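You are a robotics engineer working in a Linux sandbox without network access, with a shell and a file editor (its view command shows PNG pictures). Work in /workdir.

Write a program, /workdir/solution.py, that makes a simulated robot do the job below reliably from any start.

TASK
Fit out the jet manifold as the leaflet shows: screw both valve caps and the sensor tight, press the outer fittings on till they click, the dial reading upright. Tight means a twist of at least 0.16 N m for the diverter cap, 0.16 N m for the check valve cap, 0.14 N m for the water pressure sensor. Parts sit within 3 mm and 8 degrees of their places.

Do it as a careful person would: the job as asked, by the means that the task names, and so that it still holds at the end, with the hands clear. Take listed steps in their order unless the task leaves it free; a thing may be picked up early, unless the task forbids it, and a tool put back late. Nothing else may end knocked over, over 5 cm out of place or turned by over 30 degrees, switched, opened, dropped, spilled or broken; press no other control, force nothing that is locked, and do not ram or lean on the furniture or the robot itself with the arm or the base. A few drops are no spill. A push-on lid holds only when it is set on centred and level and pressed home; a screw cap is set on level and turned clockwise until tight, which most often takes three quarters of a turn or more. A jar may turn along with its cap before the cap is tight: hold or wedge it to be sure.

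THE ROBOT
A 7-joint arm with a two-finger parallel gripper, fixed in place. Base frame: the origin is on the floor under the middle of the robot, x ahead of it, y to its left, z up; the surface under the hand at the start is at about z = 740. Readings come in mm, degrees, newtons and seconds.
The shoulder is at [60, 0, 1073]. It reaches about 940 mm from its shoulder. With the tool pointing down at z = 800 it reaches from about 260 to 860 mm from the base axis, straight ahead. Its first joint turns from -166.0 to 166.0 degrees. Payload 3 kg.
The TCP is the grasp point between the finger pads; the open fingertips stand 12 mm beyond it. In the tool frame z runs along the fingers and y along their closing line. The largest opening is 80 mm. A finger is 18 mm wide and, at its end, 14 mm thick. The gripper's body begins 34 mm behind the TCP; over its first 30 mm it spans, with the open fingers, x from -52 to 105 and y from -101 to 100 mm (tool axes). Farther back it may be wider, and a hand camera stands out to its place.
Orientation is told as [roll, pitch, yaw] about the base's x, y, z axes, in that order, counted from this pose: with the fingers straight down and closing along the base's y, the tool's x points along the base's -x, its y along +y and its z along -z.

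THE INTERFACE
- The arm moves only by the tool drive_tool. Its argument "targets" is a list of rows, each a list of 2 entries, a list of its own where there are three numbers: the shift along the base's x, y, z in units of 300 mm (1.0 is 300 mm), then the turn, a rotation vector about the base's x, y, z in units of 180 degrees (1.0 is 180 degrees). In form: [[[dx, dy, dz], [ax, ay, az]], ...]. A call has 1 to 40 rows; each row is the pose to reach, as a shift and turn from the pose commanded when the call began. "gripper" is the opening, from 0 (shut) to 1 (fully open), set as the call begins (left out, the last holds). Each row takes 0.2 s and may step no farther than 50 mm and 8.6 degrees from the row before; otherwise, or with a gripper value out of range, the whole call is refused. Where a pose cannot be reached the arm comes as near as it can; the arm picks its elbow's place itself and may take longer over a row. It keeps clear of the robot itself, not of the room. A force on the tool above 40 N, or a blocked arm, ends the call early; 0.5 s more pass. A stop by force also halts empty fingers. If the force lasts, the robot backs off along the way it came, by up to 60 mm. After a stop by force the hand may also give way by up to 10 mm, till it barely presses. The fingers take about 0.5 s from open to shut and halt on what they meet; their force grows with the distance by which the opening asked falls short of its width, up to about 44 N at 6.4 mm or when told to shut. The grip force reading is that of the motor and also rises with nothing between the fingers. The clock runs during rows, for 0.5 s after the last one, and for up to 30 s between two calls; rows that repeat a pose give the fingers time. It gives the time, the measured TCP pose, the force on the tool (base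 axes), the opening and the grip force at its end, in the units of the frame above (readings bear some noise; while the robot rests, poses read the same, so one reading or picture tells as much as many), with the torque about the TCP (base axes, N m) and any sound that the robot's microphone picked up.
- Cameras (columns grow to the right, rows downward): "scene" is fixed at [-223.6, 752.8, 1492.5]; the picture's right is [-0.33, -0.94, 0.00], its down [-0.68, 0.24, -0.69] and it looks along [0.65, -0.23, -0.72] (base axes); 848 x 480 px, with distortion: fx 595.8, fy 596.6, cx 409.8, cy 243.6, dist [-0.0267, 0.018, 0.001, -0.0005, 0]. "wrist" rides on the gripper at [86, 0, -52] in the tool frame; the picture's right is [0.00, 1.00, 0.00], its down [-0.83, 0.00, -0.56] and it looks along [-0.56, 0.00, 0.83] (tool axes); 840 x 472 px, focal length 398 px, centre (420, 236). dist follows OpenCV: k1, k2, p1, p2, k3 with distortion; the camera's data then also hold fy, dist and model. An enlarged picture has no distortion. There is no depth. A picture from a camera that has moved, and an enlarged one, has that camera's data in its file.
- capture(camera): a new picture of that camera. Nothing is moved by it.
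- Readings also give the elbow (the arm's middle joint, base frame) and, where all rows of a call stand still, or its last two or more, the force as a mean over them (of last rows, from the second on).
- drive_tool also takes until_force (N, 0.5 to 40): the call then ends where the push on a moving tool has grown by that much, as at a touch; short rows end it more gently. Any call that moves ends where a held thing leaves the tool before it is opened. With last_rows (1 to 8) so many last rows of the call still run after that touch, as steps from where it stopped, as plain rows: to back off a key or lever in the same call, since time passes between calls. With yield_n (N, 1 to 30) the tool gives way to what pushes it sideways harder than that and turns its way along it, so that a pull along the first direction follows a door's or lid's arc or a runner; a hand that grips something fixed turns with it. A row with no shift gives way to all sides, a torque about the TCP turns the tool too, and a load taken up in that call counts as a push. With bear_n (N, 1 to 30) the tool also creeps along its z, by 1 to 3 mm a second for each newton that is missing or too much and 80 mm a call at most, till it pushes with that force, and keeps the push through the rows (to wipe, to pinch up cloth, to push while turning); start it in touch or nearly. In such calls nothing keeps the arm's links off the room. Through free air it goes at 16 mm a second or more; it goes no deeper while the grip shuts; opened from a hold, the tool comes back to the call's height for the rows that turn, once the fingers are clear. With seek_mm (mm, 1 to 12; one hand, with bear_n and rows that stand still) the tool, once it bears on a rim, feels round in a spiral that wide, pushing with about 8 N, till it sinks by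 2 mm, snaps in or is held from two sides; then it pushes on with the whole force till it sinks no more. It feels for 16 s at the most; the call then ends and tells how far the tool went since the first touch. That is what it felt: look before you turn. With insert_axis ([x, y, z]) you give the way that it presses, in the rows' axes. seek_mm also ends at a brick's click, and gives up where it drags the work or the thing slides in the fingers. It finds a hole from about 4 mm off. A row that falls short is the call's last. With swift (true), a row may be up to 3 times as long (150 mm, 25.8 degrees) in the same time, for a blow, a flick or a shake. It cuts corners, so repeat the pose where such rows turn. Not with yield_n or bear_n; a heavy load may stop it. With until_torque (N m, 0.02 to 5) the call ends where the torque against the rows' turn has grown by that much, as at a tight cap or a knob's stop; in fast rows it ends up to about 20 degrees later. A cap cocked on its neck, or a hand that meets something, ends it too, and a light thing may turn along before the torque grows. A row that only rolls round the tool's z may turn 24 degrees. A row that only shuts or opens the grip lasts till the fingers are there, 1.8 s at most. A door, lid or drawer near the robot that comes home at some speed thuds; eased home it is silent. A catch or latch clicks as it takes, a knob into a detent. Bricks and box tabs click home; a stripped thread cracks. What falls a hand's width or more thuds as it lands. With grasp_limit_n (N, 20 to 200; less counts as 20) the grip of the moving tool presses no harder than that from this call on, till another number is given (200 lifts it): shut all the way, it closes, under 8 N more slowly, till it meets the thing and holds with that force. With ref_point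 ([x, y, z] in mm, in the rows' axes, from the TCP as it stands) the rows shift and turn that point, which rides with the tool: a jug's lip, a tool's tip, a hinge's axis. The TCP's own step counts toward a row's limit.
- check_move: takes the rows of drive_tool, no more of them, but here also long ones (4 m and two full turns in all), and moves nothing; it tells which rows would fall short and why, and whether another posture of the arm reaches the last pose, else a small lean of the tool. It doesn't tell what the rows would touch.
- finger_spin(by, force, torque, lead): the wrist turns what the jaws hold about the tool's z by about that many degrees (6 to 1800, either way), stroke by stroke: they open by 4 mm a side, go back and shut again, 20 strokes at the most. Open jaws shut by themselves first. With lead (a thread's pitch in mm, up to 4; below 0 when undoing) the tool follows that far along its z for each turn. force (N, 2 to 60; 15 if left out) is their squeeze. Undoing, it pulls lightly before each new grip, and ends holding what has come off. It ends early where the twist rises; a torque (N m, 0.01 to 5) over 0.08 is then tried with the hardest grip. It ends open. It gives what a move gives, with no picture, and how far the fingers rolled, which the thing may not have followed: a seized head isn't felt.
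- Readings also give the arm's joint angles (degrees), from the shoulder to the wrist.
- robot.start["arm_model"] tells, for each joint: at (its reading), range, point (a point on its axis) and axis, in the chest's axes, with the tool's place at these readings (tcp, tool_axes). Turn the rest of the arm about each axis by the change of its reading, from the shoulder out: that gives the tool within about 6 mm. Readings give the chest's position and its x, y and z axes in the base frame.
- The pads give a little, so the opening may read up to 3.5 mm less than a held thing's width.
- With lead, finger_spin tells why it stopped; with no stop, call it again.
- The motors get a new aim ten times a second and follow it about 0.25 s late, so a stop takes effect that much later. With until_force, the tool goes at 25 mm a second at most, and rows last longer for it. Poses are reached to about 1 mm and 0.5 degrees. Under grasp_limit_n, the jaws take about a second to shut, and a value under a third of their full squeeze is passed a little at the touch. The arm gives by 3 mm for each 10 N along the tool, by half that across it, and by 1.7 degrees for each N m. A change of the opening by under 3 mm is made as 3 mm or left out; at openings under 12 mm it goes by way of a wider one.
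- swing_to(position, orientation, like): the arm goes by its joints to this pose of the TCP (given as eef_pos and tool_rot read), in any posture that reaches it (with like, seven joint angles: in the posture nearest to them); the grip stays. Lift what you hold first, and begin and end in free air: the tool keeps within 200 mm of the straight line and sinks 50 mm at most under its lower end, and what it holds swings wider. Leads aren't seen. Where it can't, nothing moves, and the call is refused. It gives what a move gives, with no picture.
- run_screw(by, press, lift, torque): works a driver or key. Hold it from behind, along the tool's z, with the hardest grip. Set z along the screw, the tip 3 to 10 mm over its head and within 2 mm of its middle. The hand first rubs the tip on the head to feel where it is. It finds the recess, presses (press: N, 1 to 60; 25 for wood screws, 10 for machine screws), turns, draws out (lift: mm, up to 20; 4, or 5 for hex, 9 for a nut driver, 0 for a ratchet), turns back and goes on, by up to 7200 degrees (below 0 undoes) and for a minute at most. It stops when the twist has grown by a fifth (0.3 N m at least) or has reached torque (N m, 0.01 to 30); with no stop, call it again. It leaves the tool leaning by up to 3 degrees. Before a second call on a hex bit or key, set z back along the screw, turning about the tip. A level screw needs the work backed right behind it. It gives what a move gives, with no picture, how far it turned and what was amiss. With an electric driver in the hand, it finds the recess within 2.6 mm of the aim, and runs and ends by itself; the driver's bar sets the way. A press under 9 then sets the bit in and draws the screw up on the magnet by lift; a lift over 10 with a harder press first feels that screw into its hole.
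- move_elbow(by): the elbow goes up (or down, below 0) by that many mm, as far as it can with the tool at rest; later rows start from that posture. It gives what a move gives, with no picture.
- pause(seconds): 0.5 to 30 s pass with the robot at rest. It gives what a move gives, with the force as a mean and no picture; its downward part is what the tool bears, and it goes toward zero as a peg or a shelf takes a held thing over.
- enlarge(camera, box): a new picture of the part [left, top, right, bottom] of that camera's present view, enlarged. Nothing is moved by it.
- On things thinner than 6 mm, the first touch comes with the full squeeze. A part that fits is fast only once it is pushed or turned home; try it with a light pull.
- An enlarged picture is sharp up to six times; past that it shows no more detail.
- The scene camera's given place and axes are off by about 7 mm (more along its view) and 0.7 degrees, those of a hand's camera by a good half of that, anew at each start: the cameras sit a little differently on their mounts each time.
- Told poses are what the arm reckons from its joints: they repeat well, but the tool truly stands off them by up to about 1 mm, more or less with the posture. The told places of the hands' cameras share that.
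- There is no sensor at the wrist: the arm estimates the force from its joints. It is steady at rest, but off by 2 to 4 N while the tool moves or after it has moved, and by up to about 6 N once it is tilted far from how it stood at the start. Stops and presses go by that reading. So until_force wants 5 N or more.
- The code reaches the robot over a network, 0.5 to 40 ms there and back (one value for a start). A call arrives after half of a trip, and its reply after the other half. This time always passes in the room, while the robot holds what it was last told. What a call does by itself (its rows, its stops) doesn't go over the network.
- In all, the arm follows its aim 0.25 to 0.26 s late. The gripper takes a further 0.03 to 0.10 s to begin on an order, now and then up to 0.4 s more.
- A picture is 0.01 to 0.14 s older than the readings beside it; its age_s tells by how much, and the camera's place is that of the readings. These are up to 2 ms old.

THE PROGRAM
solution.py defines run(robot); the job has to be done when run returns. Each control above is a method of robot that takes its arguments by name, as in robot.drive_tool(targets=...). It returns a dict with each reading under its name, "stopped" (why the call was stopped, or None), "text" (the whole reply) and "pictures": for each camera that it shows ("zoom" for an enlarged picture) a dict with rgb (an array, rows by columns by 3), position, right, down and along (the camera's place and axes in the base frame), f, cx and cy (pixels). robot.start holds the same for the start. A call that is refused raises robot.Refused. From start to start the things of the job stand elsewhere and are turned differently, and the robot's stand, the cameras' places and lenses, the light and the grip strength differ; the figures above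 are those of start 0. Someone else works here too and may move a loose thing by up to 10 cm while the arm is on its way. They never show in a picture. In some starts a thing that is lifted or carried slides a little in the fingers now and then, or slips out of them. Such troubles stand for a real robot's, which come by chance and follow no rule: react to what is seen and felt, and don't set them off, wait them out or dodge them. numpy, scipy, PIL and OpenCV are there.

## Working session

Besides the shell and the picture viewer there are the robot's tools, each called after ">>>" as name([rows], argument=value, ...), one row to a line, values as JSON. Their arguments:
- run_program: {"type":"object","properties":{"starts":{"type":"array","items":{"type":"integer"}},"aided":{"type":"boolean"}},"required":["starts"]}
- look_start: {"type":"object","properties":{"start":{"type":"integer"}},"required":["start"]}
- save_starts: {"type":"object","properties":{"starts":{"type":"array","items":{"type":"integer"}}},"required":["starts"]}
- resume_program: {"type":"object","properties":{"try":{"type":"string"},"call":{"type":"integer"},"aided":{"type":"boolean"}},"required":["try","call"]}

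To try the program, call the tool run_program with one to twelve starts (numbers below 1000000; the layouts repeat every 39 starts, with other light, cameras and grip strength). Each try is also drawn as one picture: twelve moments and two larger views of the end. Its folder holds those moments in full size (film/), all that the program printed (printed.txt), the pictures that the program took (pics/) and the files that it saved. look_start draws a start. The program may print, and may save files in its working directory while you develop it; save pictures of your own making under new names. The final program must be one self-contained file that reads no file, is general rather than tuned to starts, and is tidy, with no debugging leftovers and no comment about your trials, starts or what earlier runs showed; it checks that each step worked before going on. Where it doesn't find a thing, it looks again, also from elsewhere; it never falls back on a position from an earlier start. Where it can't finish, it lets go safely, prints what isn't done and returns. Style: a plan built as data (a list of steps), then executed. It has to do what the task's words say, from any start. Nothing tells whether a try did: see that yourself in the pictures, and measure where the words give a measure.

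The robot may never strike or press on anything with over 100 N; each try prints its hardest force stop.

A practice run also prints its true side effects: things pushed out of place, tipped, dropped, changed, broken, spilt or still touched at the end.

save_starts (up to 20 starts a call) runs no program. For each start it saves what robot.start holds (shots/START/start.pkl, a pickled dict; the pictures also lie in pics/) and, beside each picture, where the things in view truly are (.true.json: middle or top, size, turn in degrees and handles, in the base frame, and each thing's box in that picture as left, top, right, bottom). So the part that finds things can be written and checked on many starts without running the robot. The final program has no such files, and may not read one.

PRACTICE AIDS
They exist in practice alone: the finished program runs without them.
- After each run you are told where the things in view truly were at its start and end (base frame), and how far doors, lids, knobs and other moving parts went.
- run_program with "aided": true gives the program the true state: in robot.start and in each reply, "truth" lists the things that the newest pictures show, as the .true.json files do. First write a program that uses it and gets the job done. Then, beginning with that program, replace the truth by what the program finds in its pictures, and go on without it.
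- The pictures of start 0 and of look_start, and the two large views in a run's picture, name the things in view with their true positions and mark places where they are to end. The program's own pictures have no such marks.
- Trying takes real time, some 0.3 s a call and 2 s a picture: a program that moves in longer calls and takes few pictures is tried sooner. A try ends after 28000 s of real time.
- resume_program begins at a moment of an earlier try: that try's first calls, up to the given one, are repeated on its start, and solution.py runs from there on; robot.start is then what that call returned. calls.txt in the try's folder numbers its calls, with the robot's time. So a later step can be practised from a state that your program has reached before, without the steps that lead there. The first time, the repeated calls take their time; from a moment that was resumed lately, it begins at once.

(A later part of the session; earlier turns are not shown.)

```bash
cd /workdir; cat src/j_scene.py src/k_fitter.py
```

```text
# ---------------------------------------------------------------- knowing where things are

class Scene:
    """What is known of the things on the table, and the looking that keeps it true."""

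    def __init__(self, arm, eyes):
        self.arm, self.eyes = arm, eyes
        self.leaflet = leaflet(85, 150, width=560)      # wherever it may be, till it is seen
        self.parts = []

    def others(self, *but):
        return [*self.leaflet, *(s for part in self.parts if part not in but for s in part.solids)]

    def heights(self, *but):
        return Heights([STAND, *self.others(*but)])

    def loose(self):
        return [part for part in self.parts if not part.fitted]

    def evidence(self, pictures, part, **options):
        """What pictures tell about a part, or about as much of it as stands out of its place."""
        sunk = [step.sunk + step.place[2] - part.pose[2, 3] for step in PLAN if part.is_at(step)]
        seen = Part(part.kind.above(min(sunk[0], part.kind.length - 8)) if sunk else part.kind,
                    part.pose)
        return Evidence(pictures, seen.kind, seen.middle,
                        [*MANIFOLD, *FURNITURE, *self.others(part)], **options)

    def survey(self, views):
        heights = self.heights()
        return [self.eyes.look(*view, heights) for view in views]

    def spot_manifold(self):
        """Find the manifold roughly, turning the arm aside to look again if need be."""
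        frame, score = sight_manifold(self.eyes.scene)
        for aside in (-35, 70, -105, 140):
            note("spot", score)
            if score > .03:
                return frame
            self.arm.swing(pose(rot=about(Z, aside)) @ self.arm.target,
                           self.arm.joints + aside * np.eye(7)[0])
            frame, score = max(map(sight_manifold, (self.eyes.shoot(), self.eyes.overview())),
                               key=lambda found: found[1])
        raise Mishap("the manifold is not to be seen")

    def find_all(self):
        """Find the manifold, the leaflet and the parts."""
        self.arm.frame = self.spot_manifold()
        for _ in range(3):
            pictures = self.survey(SURVEY[:1])
            frame, score = sight_manifold(pictures[0])
            self.arm.frame = frame if score > .03 else self.arm.frame
            pictures += self.survey(SURVEY[1:] + CLOSE_VIEWS)
            frame, mount, misfit = calibrate(pictures, self.arm.frame)
            note("calibrate", score, misfit)
            if misfit < 1:
                break
        else:
            raise Mishap("the manifold's bores are not to be seen")
        self.arm.frame, self.eyes.mount = frame, mount
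        pictures = [self.eyes.place(picture) for picture in pictures]
        place, score = sight_leaflet([pictures[k] for k in (0, 1, 4, 5, 6)])
        note("leaflet", place.round(), score)
        if score > .05:
            self.leaflet = leaflet(*place)
        self.take_stock(pictures)

    def take_stock(self, pictures):
        """Find anew all the parts that are not at their places; look wider if some are missed."""
        placed = [part for part in self.parts if any(map(part.is_at, PLAN))]
        wanted = [step.kind for step in PLAN if not any(part.is_at(step) for part in placed)]
        known = [*MANIFOLD, *FURNITURE, *self.leaflet, *(s for part in placed for s in part.solids)]
        self.parts = placed + find_parts(pictures, wanted, known)
        if len(self.parts) < len(PLAN):
            note("missing", len(PLAN) - len(self.parts))
            self.parts = placed + find_parts(pictures + self.survey(WIDER_VIEWS), wanted, known)
        note("stock", self.parts)

    def look_closely(self, part):
        """Make a loose part's pose exact by a picture from where the hand is."""
        picture = self.eyes.shoot()
        evidence = self.evidence([picture], part)
        frame, plain = evidence.sharpen(evidence.slide(part.pose, 2, 2))
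        note("look", part, frame, plain, evidence.fit(frame))
        if plain < .25 or evidence.fit(frame) < .1:
            raise Mishap(f"the {part.kind.name} is not where it was")
        part.pose = frame
        return picture

    def look_between_fingers(self, part, earlier):
        """See that a part is still there, and just how it lies between the open fingers."""
        picture = self.eyes.shoot()
        evidence = self.evidence([earlier, picture], part)
        turns = 3 * lies(part.pose)
        part.pose, _ = evidence.trace(part.pose, np.diag([1, 1, 1, turns, turns, turns]))
        last = self.evidence([picture], part)
        note("reach", part, part.pose, last.trace(part.pose, np.eye(6) / 9)[1], last.fit(part.pose))
        if last.fit(part.pose) < -.05:
            raise Mishap(f"the {part.kind.name} is not where it was")
        if part.kind.mark:
            frame, plain = evidence.spin(part.pose)
            note("spin", part, frame, plain)
            part.pose = frame if plain > .12 else part.pose

    def look_in_hand(self, part, grasp):
        """The grasp that a picture shows: a part may slide, or swing between the pads."""
        picture, tool = self.eyes.shoot(), self.arm.tool
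        part.pose = tool @ inverse(grasp)
        evidence = self.evidence([picture], part, slack=25)
        axes = np.kron(np.eye(2), tool[:3, :3].T)
        slid = evidence.adjust(part.pose, (np.diag([3, 0, 3, 0, 6, 0]) @ axes)[::2], 3)
        found = [evidence.trace(guess, np.diag([1, .3, 1, .5, 3, .5]) @ axes)
                 for guess in (part.pose, slid)]
        merits = [plain + evidence.fit(frame) / 2 for frame, plain in found]
        frame, plain = found[int(merits[1] > merits[0] + .03)]
        note("hover", part, frame, plain, evidence.fit(frame), merits[1] - merits[0])
        part.pose = frame
        return inverse(frame) @ tool

    def inspect(self, step, part, aside=0):
        """Look at a step's place, and tell whether a part stands there; if so, how high."""
        middle = carry(pose(step.place), [step.kind.above(step.sunk).heart])[0]
        picture = self.eyes.look(middle, (90 if middle[1] < 1 else 180) + aside, 50, 170, self.heights())
        found = []
        for height in range(0, step.entry - step.place[2] + 1, 3):
            part.pose = raised(pose(step.place), height)
            evidence = self.evidence([picture], part)
            frame, plain = evidence.trace(part.pose, np.diag([.5, .5, 2, 1, 1, 0]))
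            found.append((plain + evidence.fit(frame) / 2, plain, evidence.fit(frame), frame, evidence))
        _, plain, fit, part.pose, evidence = max(found, key=lambda one: one[0])
        if part.kind is GAUGE:
            part.pose, _ = evidence.spin(part.pose)
        note("inspect", part, part.pose, part.pose[2, 3] - step.place[2], plain, fit)
        return plain > .3 and fit > 0
# ---------------------------------------------------------------- doing the job

HOVER = 12          # how far above its entry a part is checked before it goes in
THREAD = 6          # how far above its home a screwed part rests before it is turned
HOME = 2.5          # how far above its place a part may be seen, and count as home
UPRIGHT = 6         # and by how many degrees the dial may be seen turned


class Fitter:
    """Carries out the steps."""

    def __init__(self, robot):
        self.arm = Arm(robot)
        self.planner = Planner(self.arm)
        self.scene = Scene(self.arm, Eyes(self.arm, self.planner))
        self.held = self.grasp = self.width = None

    # planning

    def holds(self, part, heights, skew=False):
        """The ways to hold a part; those like the hand's pose first, once the hand is near."""
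        tool = self.arm.tool
        if part is self.held:
            return Holds(*(np.array([value]) for value in (
                tool, self.grasp, self.width, self.width, self.arm.joints, 0.)))
        near = math.dist(tool[:3, 3], part.middle) < LOOK_BACK + 40
        return self.planner.picks(part, heights, skew, tool if near else None)

    def seating(self, step, part, heights=None):
        """The best move that brings a part to its place, or None."""
        heights = heights or self.scene.heights(part)
        drops = {"set": (0, 2.5, 5, 8), "screw": (THREAD,), "press": (0,)}[step.how]
        spins, drops = grid(range(0, 360, 15), drops).T
        askew = spins * step.kind.folds % 360 > 0
        prices = (drops - drops.min()) / 2.5 + np.where(askew, np.inf if step.kind is GAUGE else 4, 0)
        holds = self.holds(part, heights)
        return holds and self.planner.move(holds, raised(pose(step.place, about(Z, spins)), drops),
                                           prices, step.entry - step.place[2] + HOVER, heights)

    def outlook(self, part, heights):
        """About what it would cost to get a part to its place from where it lies."""
        step = next(step for step in PLAN if step.kind is part.kind and not any(
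            other.fitted and other.is_at(step) for other in self.scene.parts))
        if move := self.seating(step, part, heights):
            return min(move.cost, 15)
        holds = self.holds(part, heights)
        return 15 + np.degrees(np.arccos(-holds.grasp[:, 2, 2].min().clip(-1))) / 5 if holds else np.inf

    def free_spots(self, part, heights):
        """Places on the table with much room round them, the best first."""
        room = cv2.distanceTransform(np.uint8(heights.maps[0] < 20), cv2.DIST_L2, 3)
        spots = grid(range(-60, 360, 10), range(-320, -100, 10))
        columns, rows = np.int32(spots - heights.CORNER).T
        reach = np.linalg.norm(spots - inverse(self.arm.frame)[:2, 3], axis=1)
        merit = np.minimum(room[rows, columns], 125) - np.maximum(abs(reach - 530) - 50, 0) / 2
        merit -= np.linalg.norm(spots - part.middle[:2], axis=1) / 25
        return spots[cheapest(-merit, spots / 80)[:3]]

    def staging(self, part):
        """The best move that leaves a part at a free spot, handy for its step; or None."""
        kind, heights = part.kind, self.scene.heights(part)
        holds = self.holds(part, heights)
        if holds is None or holds.cost.min() > 6:
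            holds = self.holds(part, heights, skew=True)
        spins = pose(rot=about(Z, range(0, 360, 30)))
        for spot in self.free_spots(part, heights) if holds else ():
            rests = [resting(kind, *spot, heading, lean)
                     for lean in kind.rests if lean < lean_of(part.pose) + 20
                     for heading in range(0, 360, 45 if lean % 180 else 360)]
            prices = np.repeat([self.outlook(Part(kind, rest), heights) for rest in rests], len(spins))
            goals = np.concatenate([rest @ spins for rest in rests])
            if move := self.planner.move(holds, goals, prices, 30, heights):
                return move
        return None

    def in_the_way(self, part):
        """The neighbour that had best be shifted so that a part can be taken."""
        near = [other for other in self.scene.loose()
                if other is not part and math.dist(other.middle, part.middle) < 160]
        near.sort(key=lambda other: math.dist(other.middle, part.middle) + 200 * (
            self.holds(part, self.scene.heights(part, other), skew=True) is None))
        for other in near:
            if self.staging(other):
                return other
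        raise Mishap(f"found no way to take the {part.kind.name}")

    def choose(self, step):
        """A part for a step that can be brought straight to its place, shifted first if need be."""
        for shifts in range(7):
            parts = [part for part in self.scene.loose() if part.kind is step.kind]
            if not parts:
                raise Mishap(f"the {step.kind.name} is not to be seen")
            costs = [move.cost if (move := self.seating(step, part)) else np.inf for part in parts]
            note("choose", step.kind.name, np.round(costs, 1))
            if min(costs) < 9 + 3 * shifts:
                return parts[np.argmin(costs)]
            detours = [move.cost + 2 if (move := self.staging(part)) else np.inf for part in parts]
            note("detours", np.round(detours, 1))
            if min(costs) < min(detours):
                return parts[np.argmin(costs)]
            part = parts[np.argmin(detours)]
            self.shift(part if min(detours) < np.inf else self.in_the_way(part))
        raise Mishap(f"found no way to bring the {step.kind.name} to its place")

    # taking and putting down

    def take(self, part, plan):
        """Pick a part up for the move that plan(part) gives, and tell that move."""
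        for _ in range(3):
            move, before = plan(part), part.pose
            if move is None:
                break
            self.arm.grip(move.opening)
            self.arm.travel(move.pick @ pose(-Z * LOOK_BACK), move.pick_joints, self.scene.heights())
            picture = self.scene.look_closely(part)
            pick = part.pose @ inverse(before) @ move.pick
            risk = self.scene.heights(part).risk(pick[None], move.opening)[0]
            if gap(pick, move.pick) < 5 and risk < np.inf:
                self.arm.go(pick @ pose(-Z * 35))
                self.arm.go(pick, step=5, until_force=10)
                self.scene.look_between_fingers(part, picture)
                self.shut(part, move.width)
                return move
        raise Mishap(f"found no way to take the {part.kind.name}")

    def shut(self, part, width):
        grasp = shut_on(part, self.arm.tool[None])[0]
        self.arm.grip(0)
        note("shut", part, part.pose, self.arm.width + GIVE, width)
        if abs(self.arm.width + GIVE - width) > 4:
            raise Mishap(f"the fingers missed the {part.kind.name}")
        self.held, self.grasp, self.width = part, grasp, self.arm.width + GIVE
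        self.arm.load = carry(inverse(grasp), part.kind.corners[::3])
        self.arm.go(raised(self.arm.target, 20), step=10)

    def holding(self):
        return self.held is not None and self.arm.width + GIVE > self.width - 4

    def foot(self):
        return (self.arm.tool @ inverse(self.grasp))[2, 3]

    def bring(self, move, plan, rise):
        """Carry the held part to above its goal, allowing for how it may slide; tell the goal."""
        part = self.held
        heights = self.scene.heights(part)
        for _ in range(4):
            self.arm.travel(raised(move.goal @ self.grasp, rise), move.place_joints, heights)
            before, self.grasp = self.grasp, self.scene.look_in_hand(part, self.grasp)
            if not self.holding():
                raise Mishap(f"the {part.kind.name} slipped out")
            self.arm.load = carry(inverse(self.grasp), part.kind.corners[::3])
            if gap(before, self.grasp) < 2.5:
                return move.goal
            if heights.risk((move.goal @ self.grasp)[None], self.width + 7)[0] == np.inf:
                move = plan(part)
            if move is None:
                break
        raise Mishap(f"the {part.kind.name} sits badly in the fingers")

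    def let_go(self):
        """Take the load off the hand, open it and rise clear."""
        self.held.pose = self.arm.tool @ inverse(self.grasp)
        self.arm.drive(self.arm.tool)
        self.arm.grip(self.width + 7)
        self.held, self.arm.load = None, self.arm.load[:0]
        self.arm.go(raised(self.arm.target, 45), step=15)

    def set_down(self, move):
        part = self.held
        tool = self.bring(move, self.staging, 30) @ self.grasp
        self.arm.go(raised(tool, 8))
        self.arm.drive(raised(tool, -3), step=1.5, until_force=5)
        note("down", part, self.arm.tool @ inverse(self.grasp), (self.arm.tool - tool)[2, 3])
        self.let_go()
        part.pose = rested(part.kind, part.pose)

    def shift(self, part):
        self.set_down(self.take(part, self.staging))

    # fitting

    def put_in(self, step, part):
        """Take a part, lower it into its place, press it home if that is asked, and let go."""
        plan = partial(self.seating, step)
        goal = self.bring(self.take(part, plan), plan, step.entry - step.place[2] + HOVER)
        self.arm.heard = ""
        self.arm.go(raised(goal @ self.grasp, step.entry + 4 - goal[2, 3]))
        lag = (self.arm.tool - self.arm.target)[:3, 3] * (1, 1, 0)
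        tool, unloaded = pose(-lag) @ goal @ self.grasp, self.arm.force
        note("entry", part, self.arm.tool @ inverse(self.grasp))
        for _ in range(3):
            self.arm.drive(raised(tool, -1.5), step=2.5, until_force=7)
            note("touch", part, self.arm.tool @ inverse(self.grasp), self.foot(), goal[2, 3], (self.arm.force - unloaded)[2])
            if self.foot() < goal[2, 3] + 4 or not self.holding():
                break
            self.arm.feel_in()
            note("felt", part, self.arm.tool @ inverse(self.grasp), self.foot(), (self.arm.force - unloaded)[2])
            tool = raised(self.arm.tool, goal[2, 3] - self.foot())
        if self.foot() > max(goal[2, 3] + 4, min(goal[2, 3] + 12, step.entry - 6)):
            raise Mishap(f"the {part.kind.name} did not go in")
        if step.how == "press":
            self.press(tool, unloaded)
        self.let_go()

    def clicked(self):
        return self.arm.heard.rfind("snap") > self.arm.heard.rfind("pop")

    def press(self, tool, unloaded):
        """Push the held part down, a little at a time, till it clicks."""
        depth = (self.arm.target - tool)[2, 3]
        while not self.clicked():
            depth -= 2.5
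            if self.arm.stopped and depth < -8 or (self.arm.force - unloaded)[2] > 33 or depth < -24:
                raise Mishap(f"the {self.held.kind.name} did not click")
            self.arm.drive(raised(tool, depth), step=1.3)
        note("pressed", round(depth, 1), round(self.foot(), 1), (self.arm.force - unloaded).round())

    def stroke(self, step, part, opening):
        """The pose that a stroke best starts from, the posture above it, and how far it turns."""
        heights = self.scene.heights(part)
        tools = pose(np.add(step.place, Z * (step.kind.grips[0][0] + PAD)),
                     about(Z, range(0, 360, 10)) @ DOWN)
        joints, cost = self.planner.strokes(tools, raised(tools, 45), heights)
        cost += heights.risk(tools, opening + 3)
        arcs = [(first - np.arange(count)) % 36 for first in range(36) for count in range(4, 11)]
        price, first, count = min((cost[arc].max() + 20 / len(arc), arc[0], len(arc))
                                  for arc in arcs if np.ptp(joints[arc, 6]) < 120)
        note("stroke", first * 10, 10 * count - 10, round(price, 1))
        if price == np.inf:
            raise Mishap(f"there is no room to turn the {step.kind.name}")
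        return tools[first], joints[first], 10 * (count - 1)

    def screw(self, step, part):
        """Turn a part that rests on its thread clockwise, stroke by stroke, till it is tight."""
        opening = 2 * step.kind.grips[0][1] + 12
        tool, joints, stroke = self.stroke(step, part, opening)
        self.arm.grip(opening)
        self.arm.travel(raised(tool, 45), joints, self.scene.heights())
        above = np.clip(part.pose[2, 3] - step.place[2], 0, THREAD)
        self.arm.go(raised(tool, above), step=5, until_force=10)
        for turned in range(stroke, 1500, stroke):
            rolled, tight = self.arm.spin(stroke, 1.7 * step.twist)
            note("spun", part, part.pose, rolled, tight)
            if tight and rolled < 15:
                self.arm.go(raised(self.arm.target, 45), step=15)
                return
            self.arm.go(raised(tool, max(above - turned / 120, 0)))
        raise Mishap(f"the {step.kind.name} did not get tight")

    def is_home(self, step, part, slack=0):
        """Whether a part stands as low as its place, give or take, and the dial upright."""
        return part.pose[2, 3] < step.place[2] + slack + HOME and (
            part.kind is not GAUGE or abs(heading_of(part.pose[:3, 0])) < UPRIGHT)

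    def fit(self, step):
        """Carry out a step, or what is left of it, and see that it has worked."""
        part = next((part for part in self.scene.loose() if part.is_at(step)), None)
        if part is None:
            part = self.choose(step)
            self.put_in(step, part)
        elif not self.is_home(step, part, THREAD * (step.how == "screw")) or (
                step.how == "press" and not self.clicked()):
            self.put_in(step, part)
        if step.how == "screw":
            self.screw(step, part)
        if not (self.scene.inspect(step, part) and self.is_home(step, part)):
            raise Mishap(f"the {step.kind.name} is not seen to be home")
        part.pose, part.fitted = pose(step.place), True
        self.arm.heard = ""

    def free_hand(self):
        """Put down what is held, at a free spot or else right below, and rise clear."""
        self.arm.rest()
        self.arm.drive(self.arm.tool)
        if self.holding():
            with suppress(Mishap):
                self.arm.go(raised(self.arm.target, 15), step=5, until_force=25)
                self.grasp = self.scene.look_in_hand(self.held, self.grasp)
                if move := self.staging(self.held):
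                    self.set_down(move)
        if self.holding():
            self.arm.drive(raised(self.arm.target, -self.foot() - 5), step=4, until_force=6)
            self.let_go()
        self.held, self.arm.load = None, self.arm.load[:0]
        self.arm.grip(self.arm.width + 8)
        self.arm.drive(raised(self.arm.target, max(150 - self.arm.target[2, 3], 0)), step=15)

    def recover(self, step):
        """Free the hand and see anew where everything is, beginning at the step's place."""
        self.free_hand()
        self.arm.grip(80)
        part = next((part for part in self.scene.loose() if part.is_at(step)), None)
        if part is None:
            part = Part(step.kind, pose(step.place))
            self.scene.parts.append(part)
        if not self.scene.inspect(step, part, aside=-45):
            self.scene.parts.remove(part)
        self.scene.take_stock(self.scene.survey(SURVEY))

    def hemmed_in(self, part):
        """Whether a part will be hard to take once those before it are fitted."""
        last = max(k for k, step in enumerate(PLAN) if step.kind is part.kind)
        fitted = [s for step in PLAN[:last] for s in moved(step.kind.solids, pose(step.place))]
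        holds = self.holds(part, Heights([STAND, *self.scene.leaflet, *fitted]))
        return last > 0 and (holds is None or holds.cost.min() > 6)

    def clear_ahead(self):
        for part in self.scene.loose():
            for _ in range(3):
                if not self.hemmed_in(part):
                    break
                note("ahead", part.kind.name)
                self.shift(part if self.staging(part) else self.in_the_way(part))

    def carry_out(self, step):
        """Try a step till it is done; a few mishaps are borne."""
        for attempt in range(5):
            try:
                if attempt:
                    self.recover(step)
                if step is PLAN[0] and attempt < 3:
                    self.clear_ahead()
                return self.fit(step)
            except (Mishap, self.arm.robot.Refused) as mishap:
                print(f"{step.kind.name}: {mishap}")
                note("MISHAP", mishap)
        raise Mishap(f"gave up on the {step.kind.name}")


def run(robot):
    fitter, to_do = Fitter(robot), list(PLAN)
    try:
        fitter.scene.find_all()
        while to_do:
            fitter.carry_out(to_do[0])
            to_do.pop(0)
    except (Mishap, robot.Refused) as mishap:
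        print(f"{mishap}; not done:", ", ".join(step.kind.name for step in to_do))
    with suppress(Mishap, robot.Refused):
        fitter.free_hand()
```

```bash
cd /workdir; cat dev/log.py tmp/mk.sh; cat tmp/lib.py; cat tmp/v7.py; cat tmp/v8.py; ls runs
```

```text
import pickle, time, re, traceback
LOG=open('log.txt','w'); EVENTS=[]; TAP=None; FIT=None
class Tap:
    def __init__(s,robot): s.r=robot; s.start=robot.start; s.Refused=robot.Refused; s.truth=robot.start.get('truth',[]); s.time=0; s.n=0; s.pics=0; s.last=None
    def __getattr__(s,name):
        def call(**k):
            try: o=getattr(s.r,name)(**k)
            except s.Refused as e: say('  ! refused',name,e,np.round(FIT.arm.joints),np.round(k.get('like',0))); raise
            s.n+=1; s.time=o.get('time',s.time); s.pics+=name=='capture'
            if o.get('truth'): s.truth=o['truth']
            if 'seek_mm' in k: say('  seek',re.sub(r'\s+',' ',' '.join(l for l in o['text'].split('\n') if not re.match(r'(time|eef|tool_rot|wrist_f|ft_|grip_|joint|elbow|chest|truth|mean)',l)))[:300])
            if o.get('heard') and o['heard']!='snap' or (o.get('stopped') and 'until_force' not in k and name!='finger_spin'): say('  !',name,o.get('heard'),o.get('stopped'))
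            return o
        return call
def say(*a): print(f'{TAP.n} {TAP.time:.0f}s p{TAP.pics}',*a,file=LOG,flush=True)
def f1(v): return '('+' '.join(f'{x:.1f}' for x in v)+')'
def things():
    T=TAP.truth; T=T.get('things',[]) if isinstance(T,dict) else T
    return [t for t in T if 'centre' in t]
def true(part,frame):
    arm=FIT.arm; c=carry(frame,[Z*part.kind.length/2])[0]; L=[(carry(inverse(arm.frame),[t['centre']])[0],t) for t in things() if t['name']==part.kind.name]
    if not L: return ''
    p,t=min(L,key=lambda x:np.linalg.norm(x[0]-c)); R=arm.tool[:3,:3]
    out=f"err{f1((p-c)@R)} tilt {t['tilt']}/{lean_of(frame):.0f}"
    if part.kind.folds and t['tilt']<20: out+=f" spin {wrap(t['yaw']-heading_of((arm.frame@frame)[:3,0]),360/part.kind.folds):.0f}"
    if np.linalg.norm(p-c)>3: out+=' OFF'
    return out
def note(what,*a):
    arm=FIT.arm
    if what=='stock': return say(what,len(a[0]),*[p.kind.name[-6:]+f1(p.middle)+true(p,p.pose) for p in a[0] if 'OFF' in true(p,p.pose)])
    if a and isinstance(a[0],Part):
        part,frame=a[:2]; R=arm.tool[:3,:3]; d=(Part(part.kind,frame).middle-part.middle)@R; w=turn_of(frame[:3,:3]@part.pose[:3,:3].T)@R
        if what in ('look','reach','hover','inspect'):
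            EVENTS.append(dict(what=what,n=TAP.n,pic=TAP.pics,kind=part.kind.name,before=part.pose,after=frame,tool=arm.tool,width=arm.width,frame=arm.frame,mount=FIT.scene.eyes.mount,seat=FIT.scene.eyes.seat,table=FIT.scene.eyes.table,truth=[t for t in things() if t['name']==part.kind.name],others=[(p.kind.name,p.pose) for p in FIT.scene.parts if p is not part]))
            pickle.dump(EVENTS,open('events.pkl','wb'))
        return say(what,part.kind.name[-6:],f'at{f1(Part(part.kind,frame).middle)} h{180-lean_of(arm.tool):.0f}',f'moved{f1(d)}{f1(w)}'*(what in ('look','hover','spin')),true(part,frame),*[f'{x:.2f}' for x in a[2:]])
    say(what,*[round(x,3) if isinstance(x,float) else x for x in a])
real_run=run; real_init=Fitter.__init__
def init(s,robot):
    global FIT; FIT=s; real_init(s,robot)
Fitter.__init__=init
def run(robot):
    global TAP; TAP=Tap(robot); t=time.process_time()
    try: real_run(TAP)
    except Exception: print(traceback.format_exc()[-500:]); say(traceback.format_exc())
    print('fitted',sum(p.fitted for p in FIT.scene.parts),'cpu',round(time.process_time()-t))
#!/bin/bash
cd /workdir; for f in src/[a-x]_*.py "$@"; do cat $f; echo; echo; done > solution.py; python3 -c "import ast;ast.parse(open('solution.py').read())"
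import sys,json,pickle,glob,time,os
for f in sorted(glob.glob('/workdir/src/[a-x]_*.py')): exec(compile(open(f).read(),f,'exec'))
np.set_printoptions(suppress=True,linewidth=200)
KINDS={k.name:k for k in (GATE,GLAND,DIVERTER_CAP,HANDWHEEL,POPPET,SPRING,CHECK_CAP,BARB,STOPPER,GAUGE,SENSOR,DRAIN_CAP)}
def true_pose(t,off=0):
    k=KINDS[t['name']]; L=t['size'][2]
    if t['tilt']<20: R=about(Z,t['yaw'])
    else: R=about(Z,t['yaw']+off+(-180 if k is SENSOR else 90 if k is GAUGE else -90))@about(Y,t['tilt'])@about(Z,90)
    return pose(np.array(t['centre'])-R[:,2]*L/2,R)
def start(i): return pickle.load(open(f'/workdir/shots/{i}/start.pkl','rb'))
def truth(i):
    T={}
    for cam in ('scene','wrist'):
        for t in json.load(open(f'/workdir/shots/{i}/pics/000_{cam}.true.json'))['things']:
            if 'centre' in t: T[t['name'],tuple(t['centre'])]=t
    return list(T.values())
def montage(ims,cols,path):
    h=max(i.shape[0] for i in ims); w=max(i.shape[1] for i in ims); rows=-(-len(ims)//cols); out=np.zeros((h*rows,w*cols,3),np.uint8)
    for k,i in enumerate(ims): out[k//cols*h:k//cols*h+i.shape[0],k%cols*w:k%cols*w+i.shape[1]]=i
    cv2.imwrite(path,out[...,::-1])
def exactM(i):
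    x,y,yaw,ex=pickle.load(open('/workdir/tmp/mpose.pkl','rb'))[i%39]
    if i%39==5: y=36
    R=about(Z,yaw)[:2,:2]; o={-90:(665,36.6),-45:(338.3,673.5),-135:(573.5,-384.9)}[yaw]
    d=(np.array([x,y])-o)@R; d=np.round(d/50)*50
    return pose([*(o+R@d),740],about(Z,yaw))
def overlay(pic,rgb,solids,col=(255,0,255),scale=1):
    for s in solids:
        c=s.corners
        if ((c-pic.camera[:3,3])@pic.camera[:3,2]).min()<15: continue
        q=(pic.project(c)+.5)*scale-.5
        if len(c)==8:
            for a in range(8):
                for b in (1,2,4):
                    if not a&b: cv2.line(rgb,*[tuple(np.int32(np.clip(q[k],-1e5,1e5)*16)) for k in (a,a|b)],col,1,cv2.LINE_AA,4)
        else:
            cv2.polylines(rgb,[cv2.convexHull(np.int32(q*16)),np.int32(q[len(q)//2:]*16)],True,col,1,cv2.LINE_AA,4)
    return rgb
def survey(i,recal=True):
    d=pickle.load(open(sorted(glob.glob(f'/workdir/runs/*_start{i}/survey.pkl'))[-1],'rb'))
    P=[]; table=Picture(d['start']['pictures']['scene'],None).table
    for s in d['shots']:
        p=Picture(s,table); p.rgb=s['rgb']; P.append(p)
        for finger in np.split(fingers(80),2):
            fill(p.open,p.project((finger[:,None]+grid(*[(-1.5,1.5)]*3)).reshape(-1,3),d['seat']),0)
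    if recal: d['frame'],d['mount'],d['e']=calibrate(P,d['second'])
    for p in P: p.camera=inverse(d['frame'])@p.told@d['mount']
    return P,d

class FakeArm:
    def __init__(s,i): s.kinematics=Kinematics(start(i)); s.frame=exactM(i)
def layout(i):
    M=exactM(i); leaf=pickle.load(open('/workdir/tmp/leaf.pkl','rb'))
    parts=[Part(KINDS[t['name']],inverse(M)@true_pose(t,90*(i==38 and 'sensor' in t['name']))) for t in truth(i) if t['name'] in KINDS]
    return parts,[STAND,*(leaflet(*leaf[i]) if i in leaf else leaflet(85,180,0,425))]
import builtins
builtins.note=lambda *a:None
def events(pattern,what=None):
    for f in sorted(glob.glob(f'/workdir/runs/{pattern}/events.pkl')):
        for e in pickle.load(open(f,'rb')):
            e['dir']=os.path.dirname(f); e['tag']=e['dir'].split('/')[-1].replace('_start','.')+':'+str(e['n'])
            if what is None or e['what'] in what: yield e
def evpic(e):
    b=sorted(glob.glob(e['dir']+'/pics/*_wrist.json'),key=lambda f:int(f.split('/')[-1].split('_')[0]))[e['pic']][:-5]; d=json.load(open(b+'.json')); d['rgb']=cv2.imread(b+'.png')[...,::-1].copy()
    p=Picture(d,e['table']); p.rgb=d['rgb']
    for finger in np.split(fingers(e['width']),2):
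        fill(p.open,p.project((finger[:,None]+grid(*[(-1.5,1.5)]*3)).reshape(-1,3),e['seat']@e['mount']),0)
    p.camera=inverse(e['frame'])@p.told@e['mount']; return p
class Still:
    def __init__(s,e,p): s.tool=e['tool']; s.p=p; s.width=e['width']; s.frame=e['frame']
    def shoot(s): return s.p
    def look(s,*a): return s.p
def evscene(e):
    p=evpic(e); st=Still(e,p); sc=Scene(st,st); sc.leaflet=leaflet(85,184); part=Part(KINDS[e['kind']],e['before'])
    sc.parts=[Part(KINDS[k],f) for k,f in e['others']]+[part]; sc.heights=lambda *a:None
    return sc,part,p
def everr(e,frame):
    k=KINDS[e['kind']]; c=carry(frame,[Z*k.length/2])[0]
    L=[(carry(inverse(e['frame']),[t['centre']])[0]-c,t['tilt']) for t in e['truth']]
    return min(L,key=lambda x:np.linalg.norm(x[0])) if L else (np.full(3,np.nan),np.nan)
def evcrop(p,part,frames,half=60,scale=3,solids=None):
    c=np.int32(p.project(Part(part.kind,frames[0]).middle if solids is None else carry(frames[0],solids[0].corners).mean(0)))
    im=cv2.resize(p.rgb,None,fx=scale,fy=scale,interpolation=cv2.INTER_CUBIC)
    for f,col in zip(frames,((255,0,255),(0,255,255),(255,255,0))): overlay(p,im,moved(solids or part.kind.solids,f),col,scale)
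    im=cv2.copyMakeBorder(im,*[half*scale]*4,cv2.BORDER_CONSTANT); x,y=np.clip(c,0,p.size)*scale
    return im[y:y+2*half*scale,x:x+2*half*scale].copy()
def label(im,text): cv2.putText(im,text,(3,14),0,.45,(255,255,0),1,cv2.LINE_AA); return im
exec(open('/workdir/tmp/lib.py').read())
def grain(picture,blur):
    """For each pixel the way that an edge runs there, as a vector at twice its angle; longer where plainer."""
    scaled=picture.shades[...,:3]/np.float32((.025,.025,.25))
    gx,gy=(cv2.Sobel(scaled,-1,*way)/8 for way in ((1,0),(0,1)))
    field=np.dstack([(gx*gx-gy*gy).sum(2),2*(gx*gy).sum(2)])
    size=np.linalg.norm(field,axis=2,keepdims=True)
    return cv2.GaussianBlur(field/(size+K)*picture.open[...,None],(0,0),blur)
K=float(sys.argv[3]) if len(sys.argv)>3 else .05
def features(picture,part,count=250):
    field=grain(picture,.7); size=np.linalg.norm(field,axis=2)
    mask=np.zeros(size.shape,np.uint8)
    for s in part.solids: fill(mask,picture.outline(s.corners),1)
    rows,cols=np.nonzero((cv2.dilate(mask,np.ones((7,7)))>0)&(size>.45))
    pick=np.random.default_rng(0).permutation(len(rows))[:count*2]; rows,cols=rows[pick],cols[pick]
    rays=unit(np.c_[(np.c_[cols,rows]-picture.centre)/picture.focal,np.ones(len(rows))])
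    depths=picture.distance(part.middle)+np.arange(-70,70,.7)
    local=carry(inverse(part.pose)@picture.camera,rays[:,None]*depths[:,None])
    out=np.hypot(local[...,0],local[...,1])-np.max([part.kind.radius(local[...,2]+d) for d in (-.7,.7)],0)
    first=np.maximum(out,0).argmin(1); hit=out[np.arange(len(out)),first]<.8
    return local[np.arange(len(out)),first][hit][:count],field[rows,cols][hit][:count]
def search(picture,points,ways,tool,grasp):
    field=grain(picture,1.2); camera=inverse(tool)@picture.camera; pts=carry(inverse(grasp),points)-Z*PAD
    ray=unit(Z*PAD-camera[:3,3]); cross=np.cross(Y,ray)
    def scores(G):
        frames=pose(Z*PAD+G[:,:1]*cross+G[:,1:2]*ray+G[:,3:4]*Y,about(Y,G[:,2]))
        return np.concatenate([(cv2.remap(field,np.float32(picture.project(carry(f,pts),camera)),None,cv2.INTER_LINEAR)*ways).sum(2).mean(1) for f in np.array_split(frames,len(frames)//1000+1)]),frames
    G=grid(np.arange(-10,10.1,.5),range(-4,13,2),range(-18,19,2),[0]); s,_=scores(G)
    near=(np.hypot(G[:,0],G[:,1]/1.5)<1.6)&(abs(G[:,2])<3); res=[]
    for sel in (near,~near):
        g=G[sel][s[sel].argmax()]; F=g+grid((-.25,0,.25),(-1,0,1),(-1,0,1),(-.6,-.3,0,.3,.6)); v,fr=scores(F); res.append((v.max(),fr[v.argmax()][:3,3]-Z*PAD,F[v.argmax()][2]))
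    return res
out=[]; prev=None
for e in events(sys.argv[1]):
    ref=prev if prev and prev['what']=='reach' else None; prev=e
    if e['what']!='hover' or not ref: continue
    t=time.time(); sc,part,p=evscene(e); q=evpic(ref); pts,ways=features(q,Part(part.kind,ref['after'])); grasp=inverse(e['before'])@e['tool']
    if len(pts)<10: print(e['tag'],'few'); continue
    res=search(p,pts,ways,e['tool'],grasp); err,tilt=everr(e,e['before'])
    out.append((e['tag'],e['kind'],len(pts),res,err@e['tool'][:3,:3],tilt-lean_of(e['before'])))
pickle.dump(out,open(sys.argv[2],'wb'))
import pickle,numpy as np
np.set_printoptions(suppress=True)
out=pickle.load(open('tmp/h1.pkl','rb'))+pickle.load(open('tmp/h2.pkl','rb')); print(len(out),'near score',np.percentile([o[3][0][0] for o in out],[0,5,50]).round(2),'pts',np.percentile([o[2] for o in out],[0,5,50]))
for tag,kind,n,(a,b),err,tilt in out:
    if b[0]>a[0]*1.02 or np.linalg.norm(err)>3: print(tag,kind[-6:],n,'near',a[0].round(2),a[1].round(1),a[2],'far',b[0].round(2),b[1].round(1),b[2],'true',err.round(1),round(tilt))
003_start0
004_start5
005_start5
006_start5
007_start5
008_start14
009_start14
010_start14
011_start14
012_start1
012_start2
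012_start3
012_start4
013_start14
014_start14
015_start14
016_start0
016_start28
017_start0
017_start11
017_start20
017_start5
018_start1
018_start16
018_start24
018_start25
018_start28
018_start3
018_start35
018_start38
018_start8
018_start9
019_start14
020_start14
020_start22
020_start8
021_start0
021_start1
021_start14
021_start2
021_start22
021_start28
021_start3
021_start5
```

```bash
cd /workdir; for s in 5 28; do echo == $s; grep -n -E "MISHAP|missing|stock|  !" runs/021_start$s/log.txt | cut -c1-220; done; echo == 22; grep -n -E "MISHAP|missing|stock|  !" runs/021_start22/log.txt | cut -c1-260; python3 tmp/v8.py | cut -c1-200
```

```text
== 5
4:33 39s p11 stock 14
36:129 190s p27 MISHAP the stem gland is not seen to be home
38:158 222s p35 missing 1
39:182 262s p43 stock 14
47:205 301s p47 MISHAP the stem gland is not seen to be home
49:234 333s p55 missing 1
50:258 374s p63 stock 14
59:279 410s p67   ! drive_tool None stopped in row 3: it sank and bears again, or is held from two sides; the commanded pose is now the measured one
63:286 416s p68 MISHAP the stem gland is not seen to be home
65:315 447s p76 missing 1
66:339 485s p84 stock 14
74:357 523s p87   ! drive_tool None stopped in row 3: it sank and bears again, or is held from two sides; the commanded pose is now the measured one
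78:364 528s p88 MISHAP the stem gland is not seen to be home
80:393 558s p96 missing 1
81:417 596s p104 stock 14  gland(0.0 -0.0 70.0)err(-0.9 0.5 3.0) tilt 0/0 OFF
90:438 634s p108   ! drive_tool None stopped in row 3: it sank and bears again, or is held from two sides; the commanded pose is now the measured one
134:543 861s p120   ! drive_tool None stopped in row 3: it sank and bears again, or is held from two sides; the commanded pose is now the measured one
192:692 1155s p139   ! drive_tool None stopped in row 3: it sank and bears again, or is held from two sides; the commanded pose is now the measured one
197:704 1168s p140 MISHAP the hose barb is not seen to be home
199:733 1200s p148 stock 14
231:819 1332s p161 MISHAP the pressure gauge is not where it was
233:848 1363s p169 stock 14
243:866 1391s p172   ! drive_tool None stopped in row 3: it sank and bears again, or is held from two sides; the commanded pose is now the measured one
== 28
4:33 40s p11 stock 14
42:143 238s p28   ! drive_tool None stopped in row 3: it sank and bears again, or is held from two sides; the commanded pose is now the measured one
77:220 427s p36   ! drive_tool None stopped in row 3: it sank and bears again, or is held from two sides; the commanded pose is now the measured one
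98:279 498s p45 MISHAP the coil spring is not seen to be home
100:308 530s p53 missing 1
101:332 566s p61 stock 14
105:339 583s p63 MISHAP the check valve cap is not where it was
107:368 617s p71 stock 14
138:438 810s p78   ! drive_tool None stopped in row 3: it sank and bears again, or is held from two sides; the commanded pose is now the measured one
158:489 883s p85   ! drive_tool None stopped in row 3: it sank and bears again, or is held from two sides; the commanded pose is now the measured one
167:513 913s p88   ! swing_to None the force on the tool passed its limit at 40 N (the readings are from after the stop); the commanded pose is now the measured one
168:513 913s p88 MISHAP the force on the tool passed its limit at 40 N (the readings are from after the stop); the commanded pose is now the measured one
174:558 962s p99 stock 14
176:559 969s p99   ! refused swing_to it found no way there; nothing moved [52. 43.  1. 68.  0. 77.  8.] [145.  41. -62. 150.   1.  13. -84.]
177:560 971s p99   ! refused swing_to it found no way there; nothing moved [ 96.  41. -28. 109.  -2.  45. -37.] [145.  41. -62. 150.   1.  13. -84.]
178:561 972s p99   ! swing_to None the force on the tool passed its limit at 40 N (the readings are from after the stop); the commanded pose is now the measured one
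179:561 972s p99 MISHAP the force on the tool passed its limit at 40 N (the readings are from after the stop); the commanded pose is now the measured one
181:590 1005s p107 missing 1
182:614 1041s p115 stock 14
229:753 1262s p135 MISHAP the water pressure sensor is not where it was
231:782 1297s p143 stock 14
235:791 1311s p145 MISHAP the water pressure sensor is not where it was
237:820 1348s p153 stock 14
270:897 1564s p160   ! drive_tool None stopped in row 3: it sank and bears again, or is held from two sides; the commanded pose is now the measured one
== 22
4:33 41s p11 stock 14
22:79 126s p19 MISHAP the stem gland is not seen to be home
24:108 158s p27 stock 14
26:111 170s p28 MISHAP the stem gland is not seen to be home
28:140 200s p36 stock 14
30:143 212s p37 MISHAP the stem gland is not seen to be home
32:172 244s p45 stock 14
42:194 284s p49   ! drive_tool None stopped in row 3: it sank and bears again, or is held from two sides; the commanded pose is now the measured one
70:253 454s p54   ! drive_tool None stopped in row 3: it sank and bears again, or is held from two sides; the commanded pose is now the measured one
74:255 467s p54   ! drive_tool None stopped in row 3: it sank and bears again, or is held from two sides; the commanded pose is now the measured one
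88:290 510s p59   ! drive_tool None stopped in row 3: it sank and bears again, or is held from two sides; the commanded pose is now the measured one
140:433 779s p76 MISHAP the hose barb is not seen to be home
142:462 808s p84 stock 14
176:551 938s p99   ! drive_tool None stopped in row 3: it sank and bears again, or is held from two sides; the commanded pose is now the measured one
195:600 997s p106   ! refused swing_to it found no way there; nothing moved [ -4.  56. -12.  40. -18.  97. -34.] [-102.   62.   87.  145.  -25.    5.  -52.]
196:601 999s p106 MISHAP the arm fell short
197:607 1004s p106   ! drive_tool None stopped in row 1: the force on the tool passed its limit at 44 N (the readings are from after the stop); the commanded pose is now the measured one
199:635 1037s p114 stock 14
209:661 1079s p118 MISHAP the water pressure sensor is not where it was
211:690 1116s p126 stock 14
215:699 1131s p128 MISHAP the water pressure sensor is not where it was
217:728 1167s p136 stock 14
221:737 1182s p138 MISHAP the water pressure sensor is not where it was
223:766 1217s p146 stock 14
226:771 1228s p147 MISHAP the water pressure sensor is not where it was
126 near score [-0.01  0.09  0.28] pts [250. 250. 250.]
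021.0:52 topper 250 near 0.07 [ 0.5  0.6 -1. ] 0.0 far 0.07 [ 2.6  0.6 -1.5] 5.0 true [-3.  -0.5  2.6] 1
021.0:135  gland 250 near 0.32 [1.8 0.6 0.9] -3.0 far 0.42 [-1.8  0.6  6.1] 1.0 true [-0.2  0.7  5.2] 3
021.0:213 dwheel 250 near 0.07 [ 0.8 -0.6 -0.6] 1.0 far 0.1 [-8.7 -0.7  1.5] 14.0 true [ 1.3  0.9 -0.4] 0
021.0:290 ve cap 250 near 0.12 [1.8 0.3 0.9] -3.0 far 0.24 [-1.   0.5  5.6] 0.0 true [-1.6 -0.3  6.3] 0
021.1:426 topper 250 near 0.12 [-1.2  0.6 -0.1] -1.0 far 0.12 [-2.9  0.5  1. ] -1.0 true [2.4 0.3 0.5] 0
021.14:577 e barb 250 near 0.32 [ 1.1  0.6 -0.2] 0.0 far 0.33 [5.2 0.6 8.6] 16.0 true [ 1.7 -0.3  0.2] -1
021.22:48 r gate 250 near 0.03 [1.5 0.6 0.5] 2.0 far 0.04 [-4.7 -0.2  7.6] -4.0 true [ 0.2  0.2 -0.1] 1
021.22:245 dwheel 250 near 0.07 [-0.6 -0.6  0.9] 0.0 far 0.09 [-8.2  0.1 11.5] 16.0 true [0.5 0.3 0.1] 0
021.28:70 e barb 250 near 0.23 [-2.5 -0.7  1.7] 1.0 far 0.27 [-8.4 -0.9  7.2] 13.0 true [-0.2  1.3  0.4] -1
021.28:92  gauge 250 near -0.01 [-0.1  0.6  1.6] 3.0 far 0.05 [7.9 0.4 2.7] -3.0 true [-1.4  6.3  0.3] 7
021.28:518 topper 250 near 0.05 [-0.2  0.3 -2. ] 3.0 far 0.19 [-6.6  0.6 -7.9] 7.0 true [-3.5 -0.3 -9.5] 25
021.28:711  gauge 250 near 0.1 [ 2.2 -0.5 -2.1] 3.0 far 0.12 [-0.7 -0.3 -1. ] 18.0 true [0.1 0.  0.4] 1
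021.3:48 poppet 250 near 0.23 [1.  0.6 1.4] 3.0 far 0.24 [3.2 0.6 2.6] -5.0 true [2.5 0.  2.2] 0
021.3:309  gland 250 near 0.21 [-2.3  0.3  2. ] -1.0 far 0.22 [-4.9 -0.4  5.2] 1.0 true [0.5 0.1 2.8] 0
021.5:197  gland 250 near 0.22 [-0.7 -0.6  0.8] -2.0 far 0.23 [-5.3  0.4  6.3] 0.0 true [-0.8 -0.2  2.5] 0
021.5:540 poppet 250 near 0.31 [-0.1  0.6 -0.2] 0.0 far 0.34 [ 2.   0.7 11.2] -19.0 true [ 1.4 -0.1 -1.1] 1
```

```bash
cd /workdir; for s in 14 2 1; do echo == $s; grep -E " (touch|felt|pressed|entry) " runs/021_start$s/log.txt | sed -E 's/^([0-9]+) [0-9]+s p[0-9]+ /\1 /; s/at\([^)]*\) //; s/ tilt [0-9]+\/[0-9]+//; s/ spin -?[0-9]+//' | grep -v " entry " | cut -c1-110; done
```

```text
== 14
73 touch r gate h13  err(1.3 -0.5 -1.1) 21.15 22.50 -0.90
132 touch  gland h19  err(1.2 0.5 0.5) 65.93 68.00 1.80
155 touch er cap h0  err(0.6 0.1 0.5) 66.55 66.00 0.90
207 touch dwheel h6  err(0.6 0.3 0.4) 85.49 84.00 1.40
212 pressed -11.0 83.9 [-3. -4. 20.]
235 touch poppet h1  err(1.1 -0.3 -0.9) 69.17 43.00 1.80
236 felt poppet h1  err(1.2 -0.0 -1.2) 37.87 5.60
237 touch poppet h1  err(1.0 0.1 -0.9) 41.17 43.00 0.00
259 touch spring h12  err(1.0 -0.4 0.0) 50.32 52.00 0.50
388 touch ve cap h30  err(1.0 0.1 0.0) 65.56 66.00 -1.20
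443 touch e barb h50  err(0.1 0.1 0.9) 60.71 58.00 1.60
447 pressed -7.3 58.9 [-6. -3. 21.]
490 touch e barb h45  err(0.9 0.0 1.3) 60.57 58.00 0.40
496 pressed -12.4 59.5 [-13.  -0.  30.]
520 touch topper h53  err(1.3 -0.2 0.7) 61.55 58.00 1.40
524 pressed -6.4 60.0 [-3.  0. 20.]
599 touch e barb h55  err(-0.1 0.1 0.4) 60.22 58.00 1.10
603 pressed -7.8 58.7 [-5. -1. 21.]
627 touch  gauge h0  err(0.4 -0.1 0.5) 58.51 46.00 0.40
628 felt  gauge h1  err(0.3 -0.8 1.0) 48.01 4.91
629 touch  gauge h1  err(0.2 -0.7 0.9) 47.91 46.00 4.80
632 pressed -9.0 46.7 [-6.  1. 15.]
678 touch sensor h42  err(0.9 0.5 -0.0) 49.63 52.00 -2.30
736 touch in cap h30  err(-0.2 -0.4 0.1) 47.81 46.00 0.50
738 pressed -3.2 46.3 [-4. -4.  9.]
== 2
88 touch r gate h1  err(0.9 0.9 0.5) 20.87 22.50 1.30
114 touch  gland h5  err(-3.5 -0.2 0.2) OFF 73.37 65.00 0.90
115 felt  gland h4  err(-3.7 -0.9 0.2) OFF 61.42 4.76
116 touch  gland h5  err(-3.6 -1.1 0.2) OFF 63.42 65.00 0.80
139 touch er cap h5  err(1.1 0.7 0.1) 65.87 66.00 1.10
224 touch dwheel h0  err(0.7 0.9 -0.0) 95.85 84.00 1.20
225 felt dwheel h0  err(0.6 0.1 0.8) 85.65 4.83
226 touch dwheel h0  err(0.3 0.8 0.7) 85.55 84.00 5.60
230 pressed -11.5 85.1 [-6. -6. 23.]
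253 touch poppet h1  err(0.2 0.2 -0.7) 68.17 43.00 0.60
254 felt poppet h1  err(-0.6 0.9 -0.7) 37.17 4.03
255 touch poppet h1  err(-0.5 0.6 -1.0) 40.87 43.00 -0.70
278 touch spring h1  err(-0.5 0.8 0.2) 48.09 49.00 -1.20
301 touch ve cap h7  err(0.6 1.1 0.4) 66.34 66.00 -0.80
371 touch e barb h46  err(0.6 -0.0 0.7) 70.83 58.00 1.20
372 felt e barb h46  err(0.6 0.1 0.3) 60.54 6.68
373 touch e barb h46  err(0.6 0.1 0.3) 60.54 58.00 2.90
378 pressed -10.0 59.4 [-6. -6. 26.]
422 touch e barb h46  err(-0.2 -0.4 0.6) 60.21 58.00 0.20
427 pressed -10.3 58.8 [-8. -7. 24.]
457 touch topper h47  err(0.7 1.1 1.9) 70.71 58.00 0.30
458 felt topper h48  err(-0.0 0.2 2.1) 61.28 6.33
459 touch topper h48  err(0.4 0.9 1.6) 61.26 58.00 0.40
463 pressed -6.7 59.6 [-1. -1. 18.]
508 touch e barb h51  err(0.8 1.3 1.8) 60.63 58.00 0.40
513 pressed -9.9 58.7 [-4. -1. 23.]
603 touch  gauge h0  err(-2.0 -0.1 1.6) 48.51 46.00 4.50
607 pressed -11.5 47.2 [-7. -6. 20.]
653 touch sensor h41  err(0.6 1.2 0.6) 49.70 52.00 0.10
711 touch in cap h30  err(1.2 1.0 -0.3) 47.71 46.00 1.90
713 pressed -3.3 46.8 [-2.  4. 11.]
== 1
75 touch r gate h0  err(0.9 1.1 -0.3) 21.11 22.50 1.10
131 touch  gland h0  err(1.8 0.7 -0.6) 64.33 65.00 0.90
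154 touch er cap h13  err(-0.3 -0.0 -0.6) 71.41 66.00 0.70
155 felt er cap h13  err(-0.4 -0.0 -0.7) 65.31 6.78
156 touch er cap h13  err(-0.4 -0.0 -0.7) 65.31 66.00 2.40
208 touch dwheel h12  err(0.3 1.6 0.8) 96.62 84.00 1.40
209 felt dwheel h12  err(-0.2 1.4 0.5) 85.42 5.64
210 touch dwheel h12  err(0.2 1.5 0.5) 85.32 84.00 6.50
214 pressed -11.5 84.2 [-10.  -4.  24.]
237 touch poppet h1  err(1.3 1.0 -0.5) 68.44 43.00 0.20
238 felt poppet h1  err(1.2 1.7 -1.3) 37.54 7.92
239 touch poppet h1  err(0.6 1.0 -1.3) 37.64 43.00 2.10
290 touch spring h24  err(-0.7 0.1 1.3) 50.82 52.00 0.50
314 touch ve cap h4  err(1.7 -0.4 0.2) 66.00 66.00 3.00
370 touch e barb h52  err(-0.2 -0.2 1.1) 60.44 58.00 0.40
375 pressed -10.0 59.1 [-12.   1.  28.]
401 touch e barb h62  err(-0.6 -0.6 1.0) 59.90 58.00 0.50
405 pressed -8.1 58.4 [-5. -1. 22.]
455 touch topper h48  err(0.6 0.7 1.6) 71.45 58.00 1.00
456 felt topper h48  err(-0.1 0.9 1.5) 60.78 5.36
457 touch topper h48  err(-0.1 1.0 1.5) 60.78 58.00 0.20
462 pressed -9.7 59.5 [-6.  2. 25.]
503 touch e barb h53  err(0.3 1.4 1.4) 69.98 58.00 1.80
504 felt e barb h54  err(0.1 1.3 0.3) 60.18 5.92
505 touch e barb h54  err(0.1 1.3 0.3) 60.18 58.00 0.70
509 pressed -7.8 58.8 [-5.  0. 22.]
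533 touch  gauge h7  err(1.2 1.2 0.8) 47.60 46.00 2.10
538 pressed -10.9 46.3 [-8. -3. 23.]
672 touch sensor h53  err(-1.6 0.8 0.6) 50.95 52.00 -0.40
730 touch in cap h12  err(1.7 0.9 -0.7) 47.12 46.00 -0.30
732 pressed -3.9 46.1 [1. 1. 8.]
```

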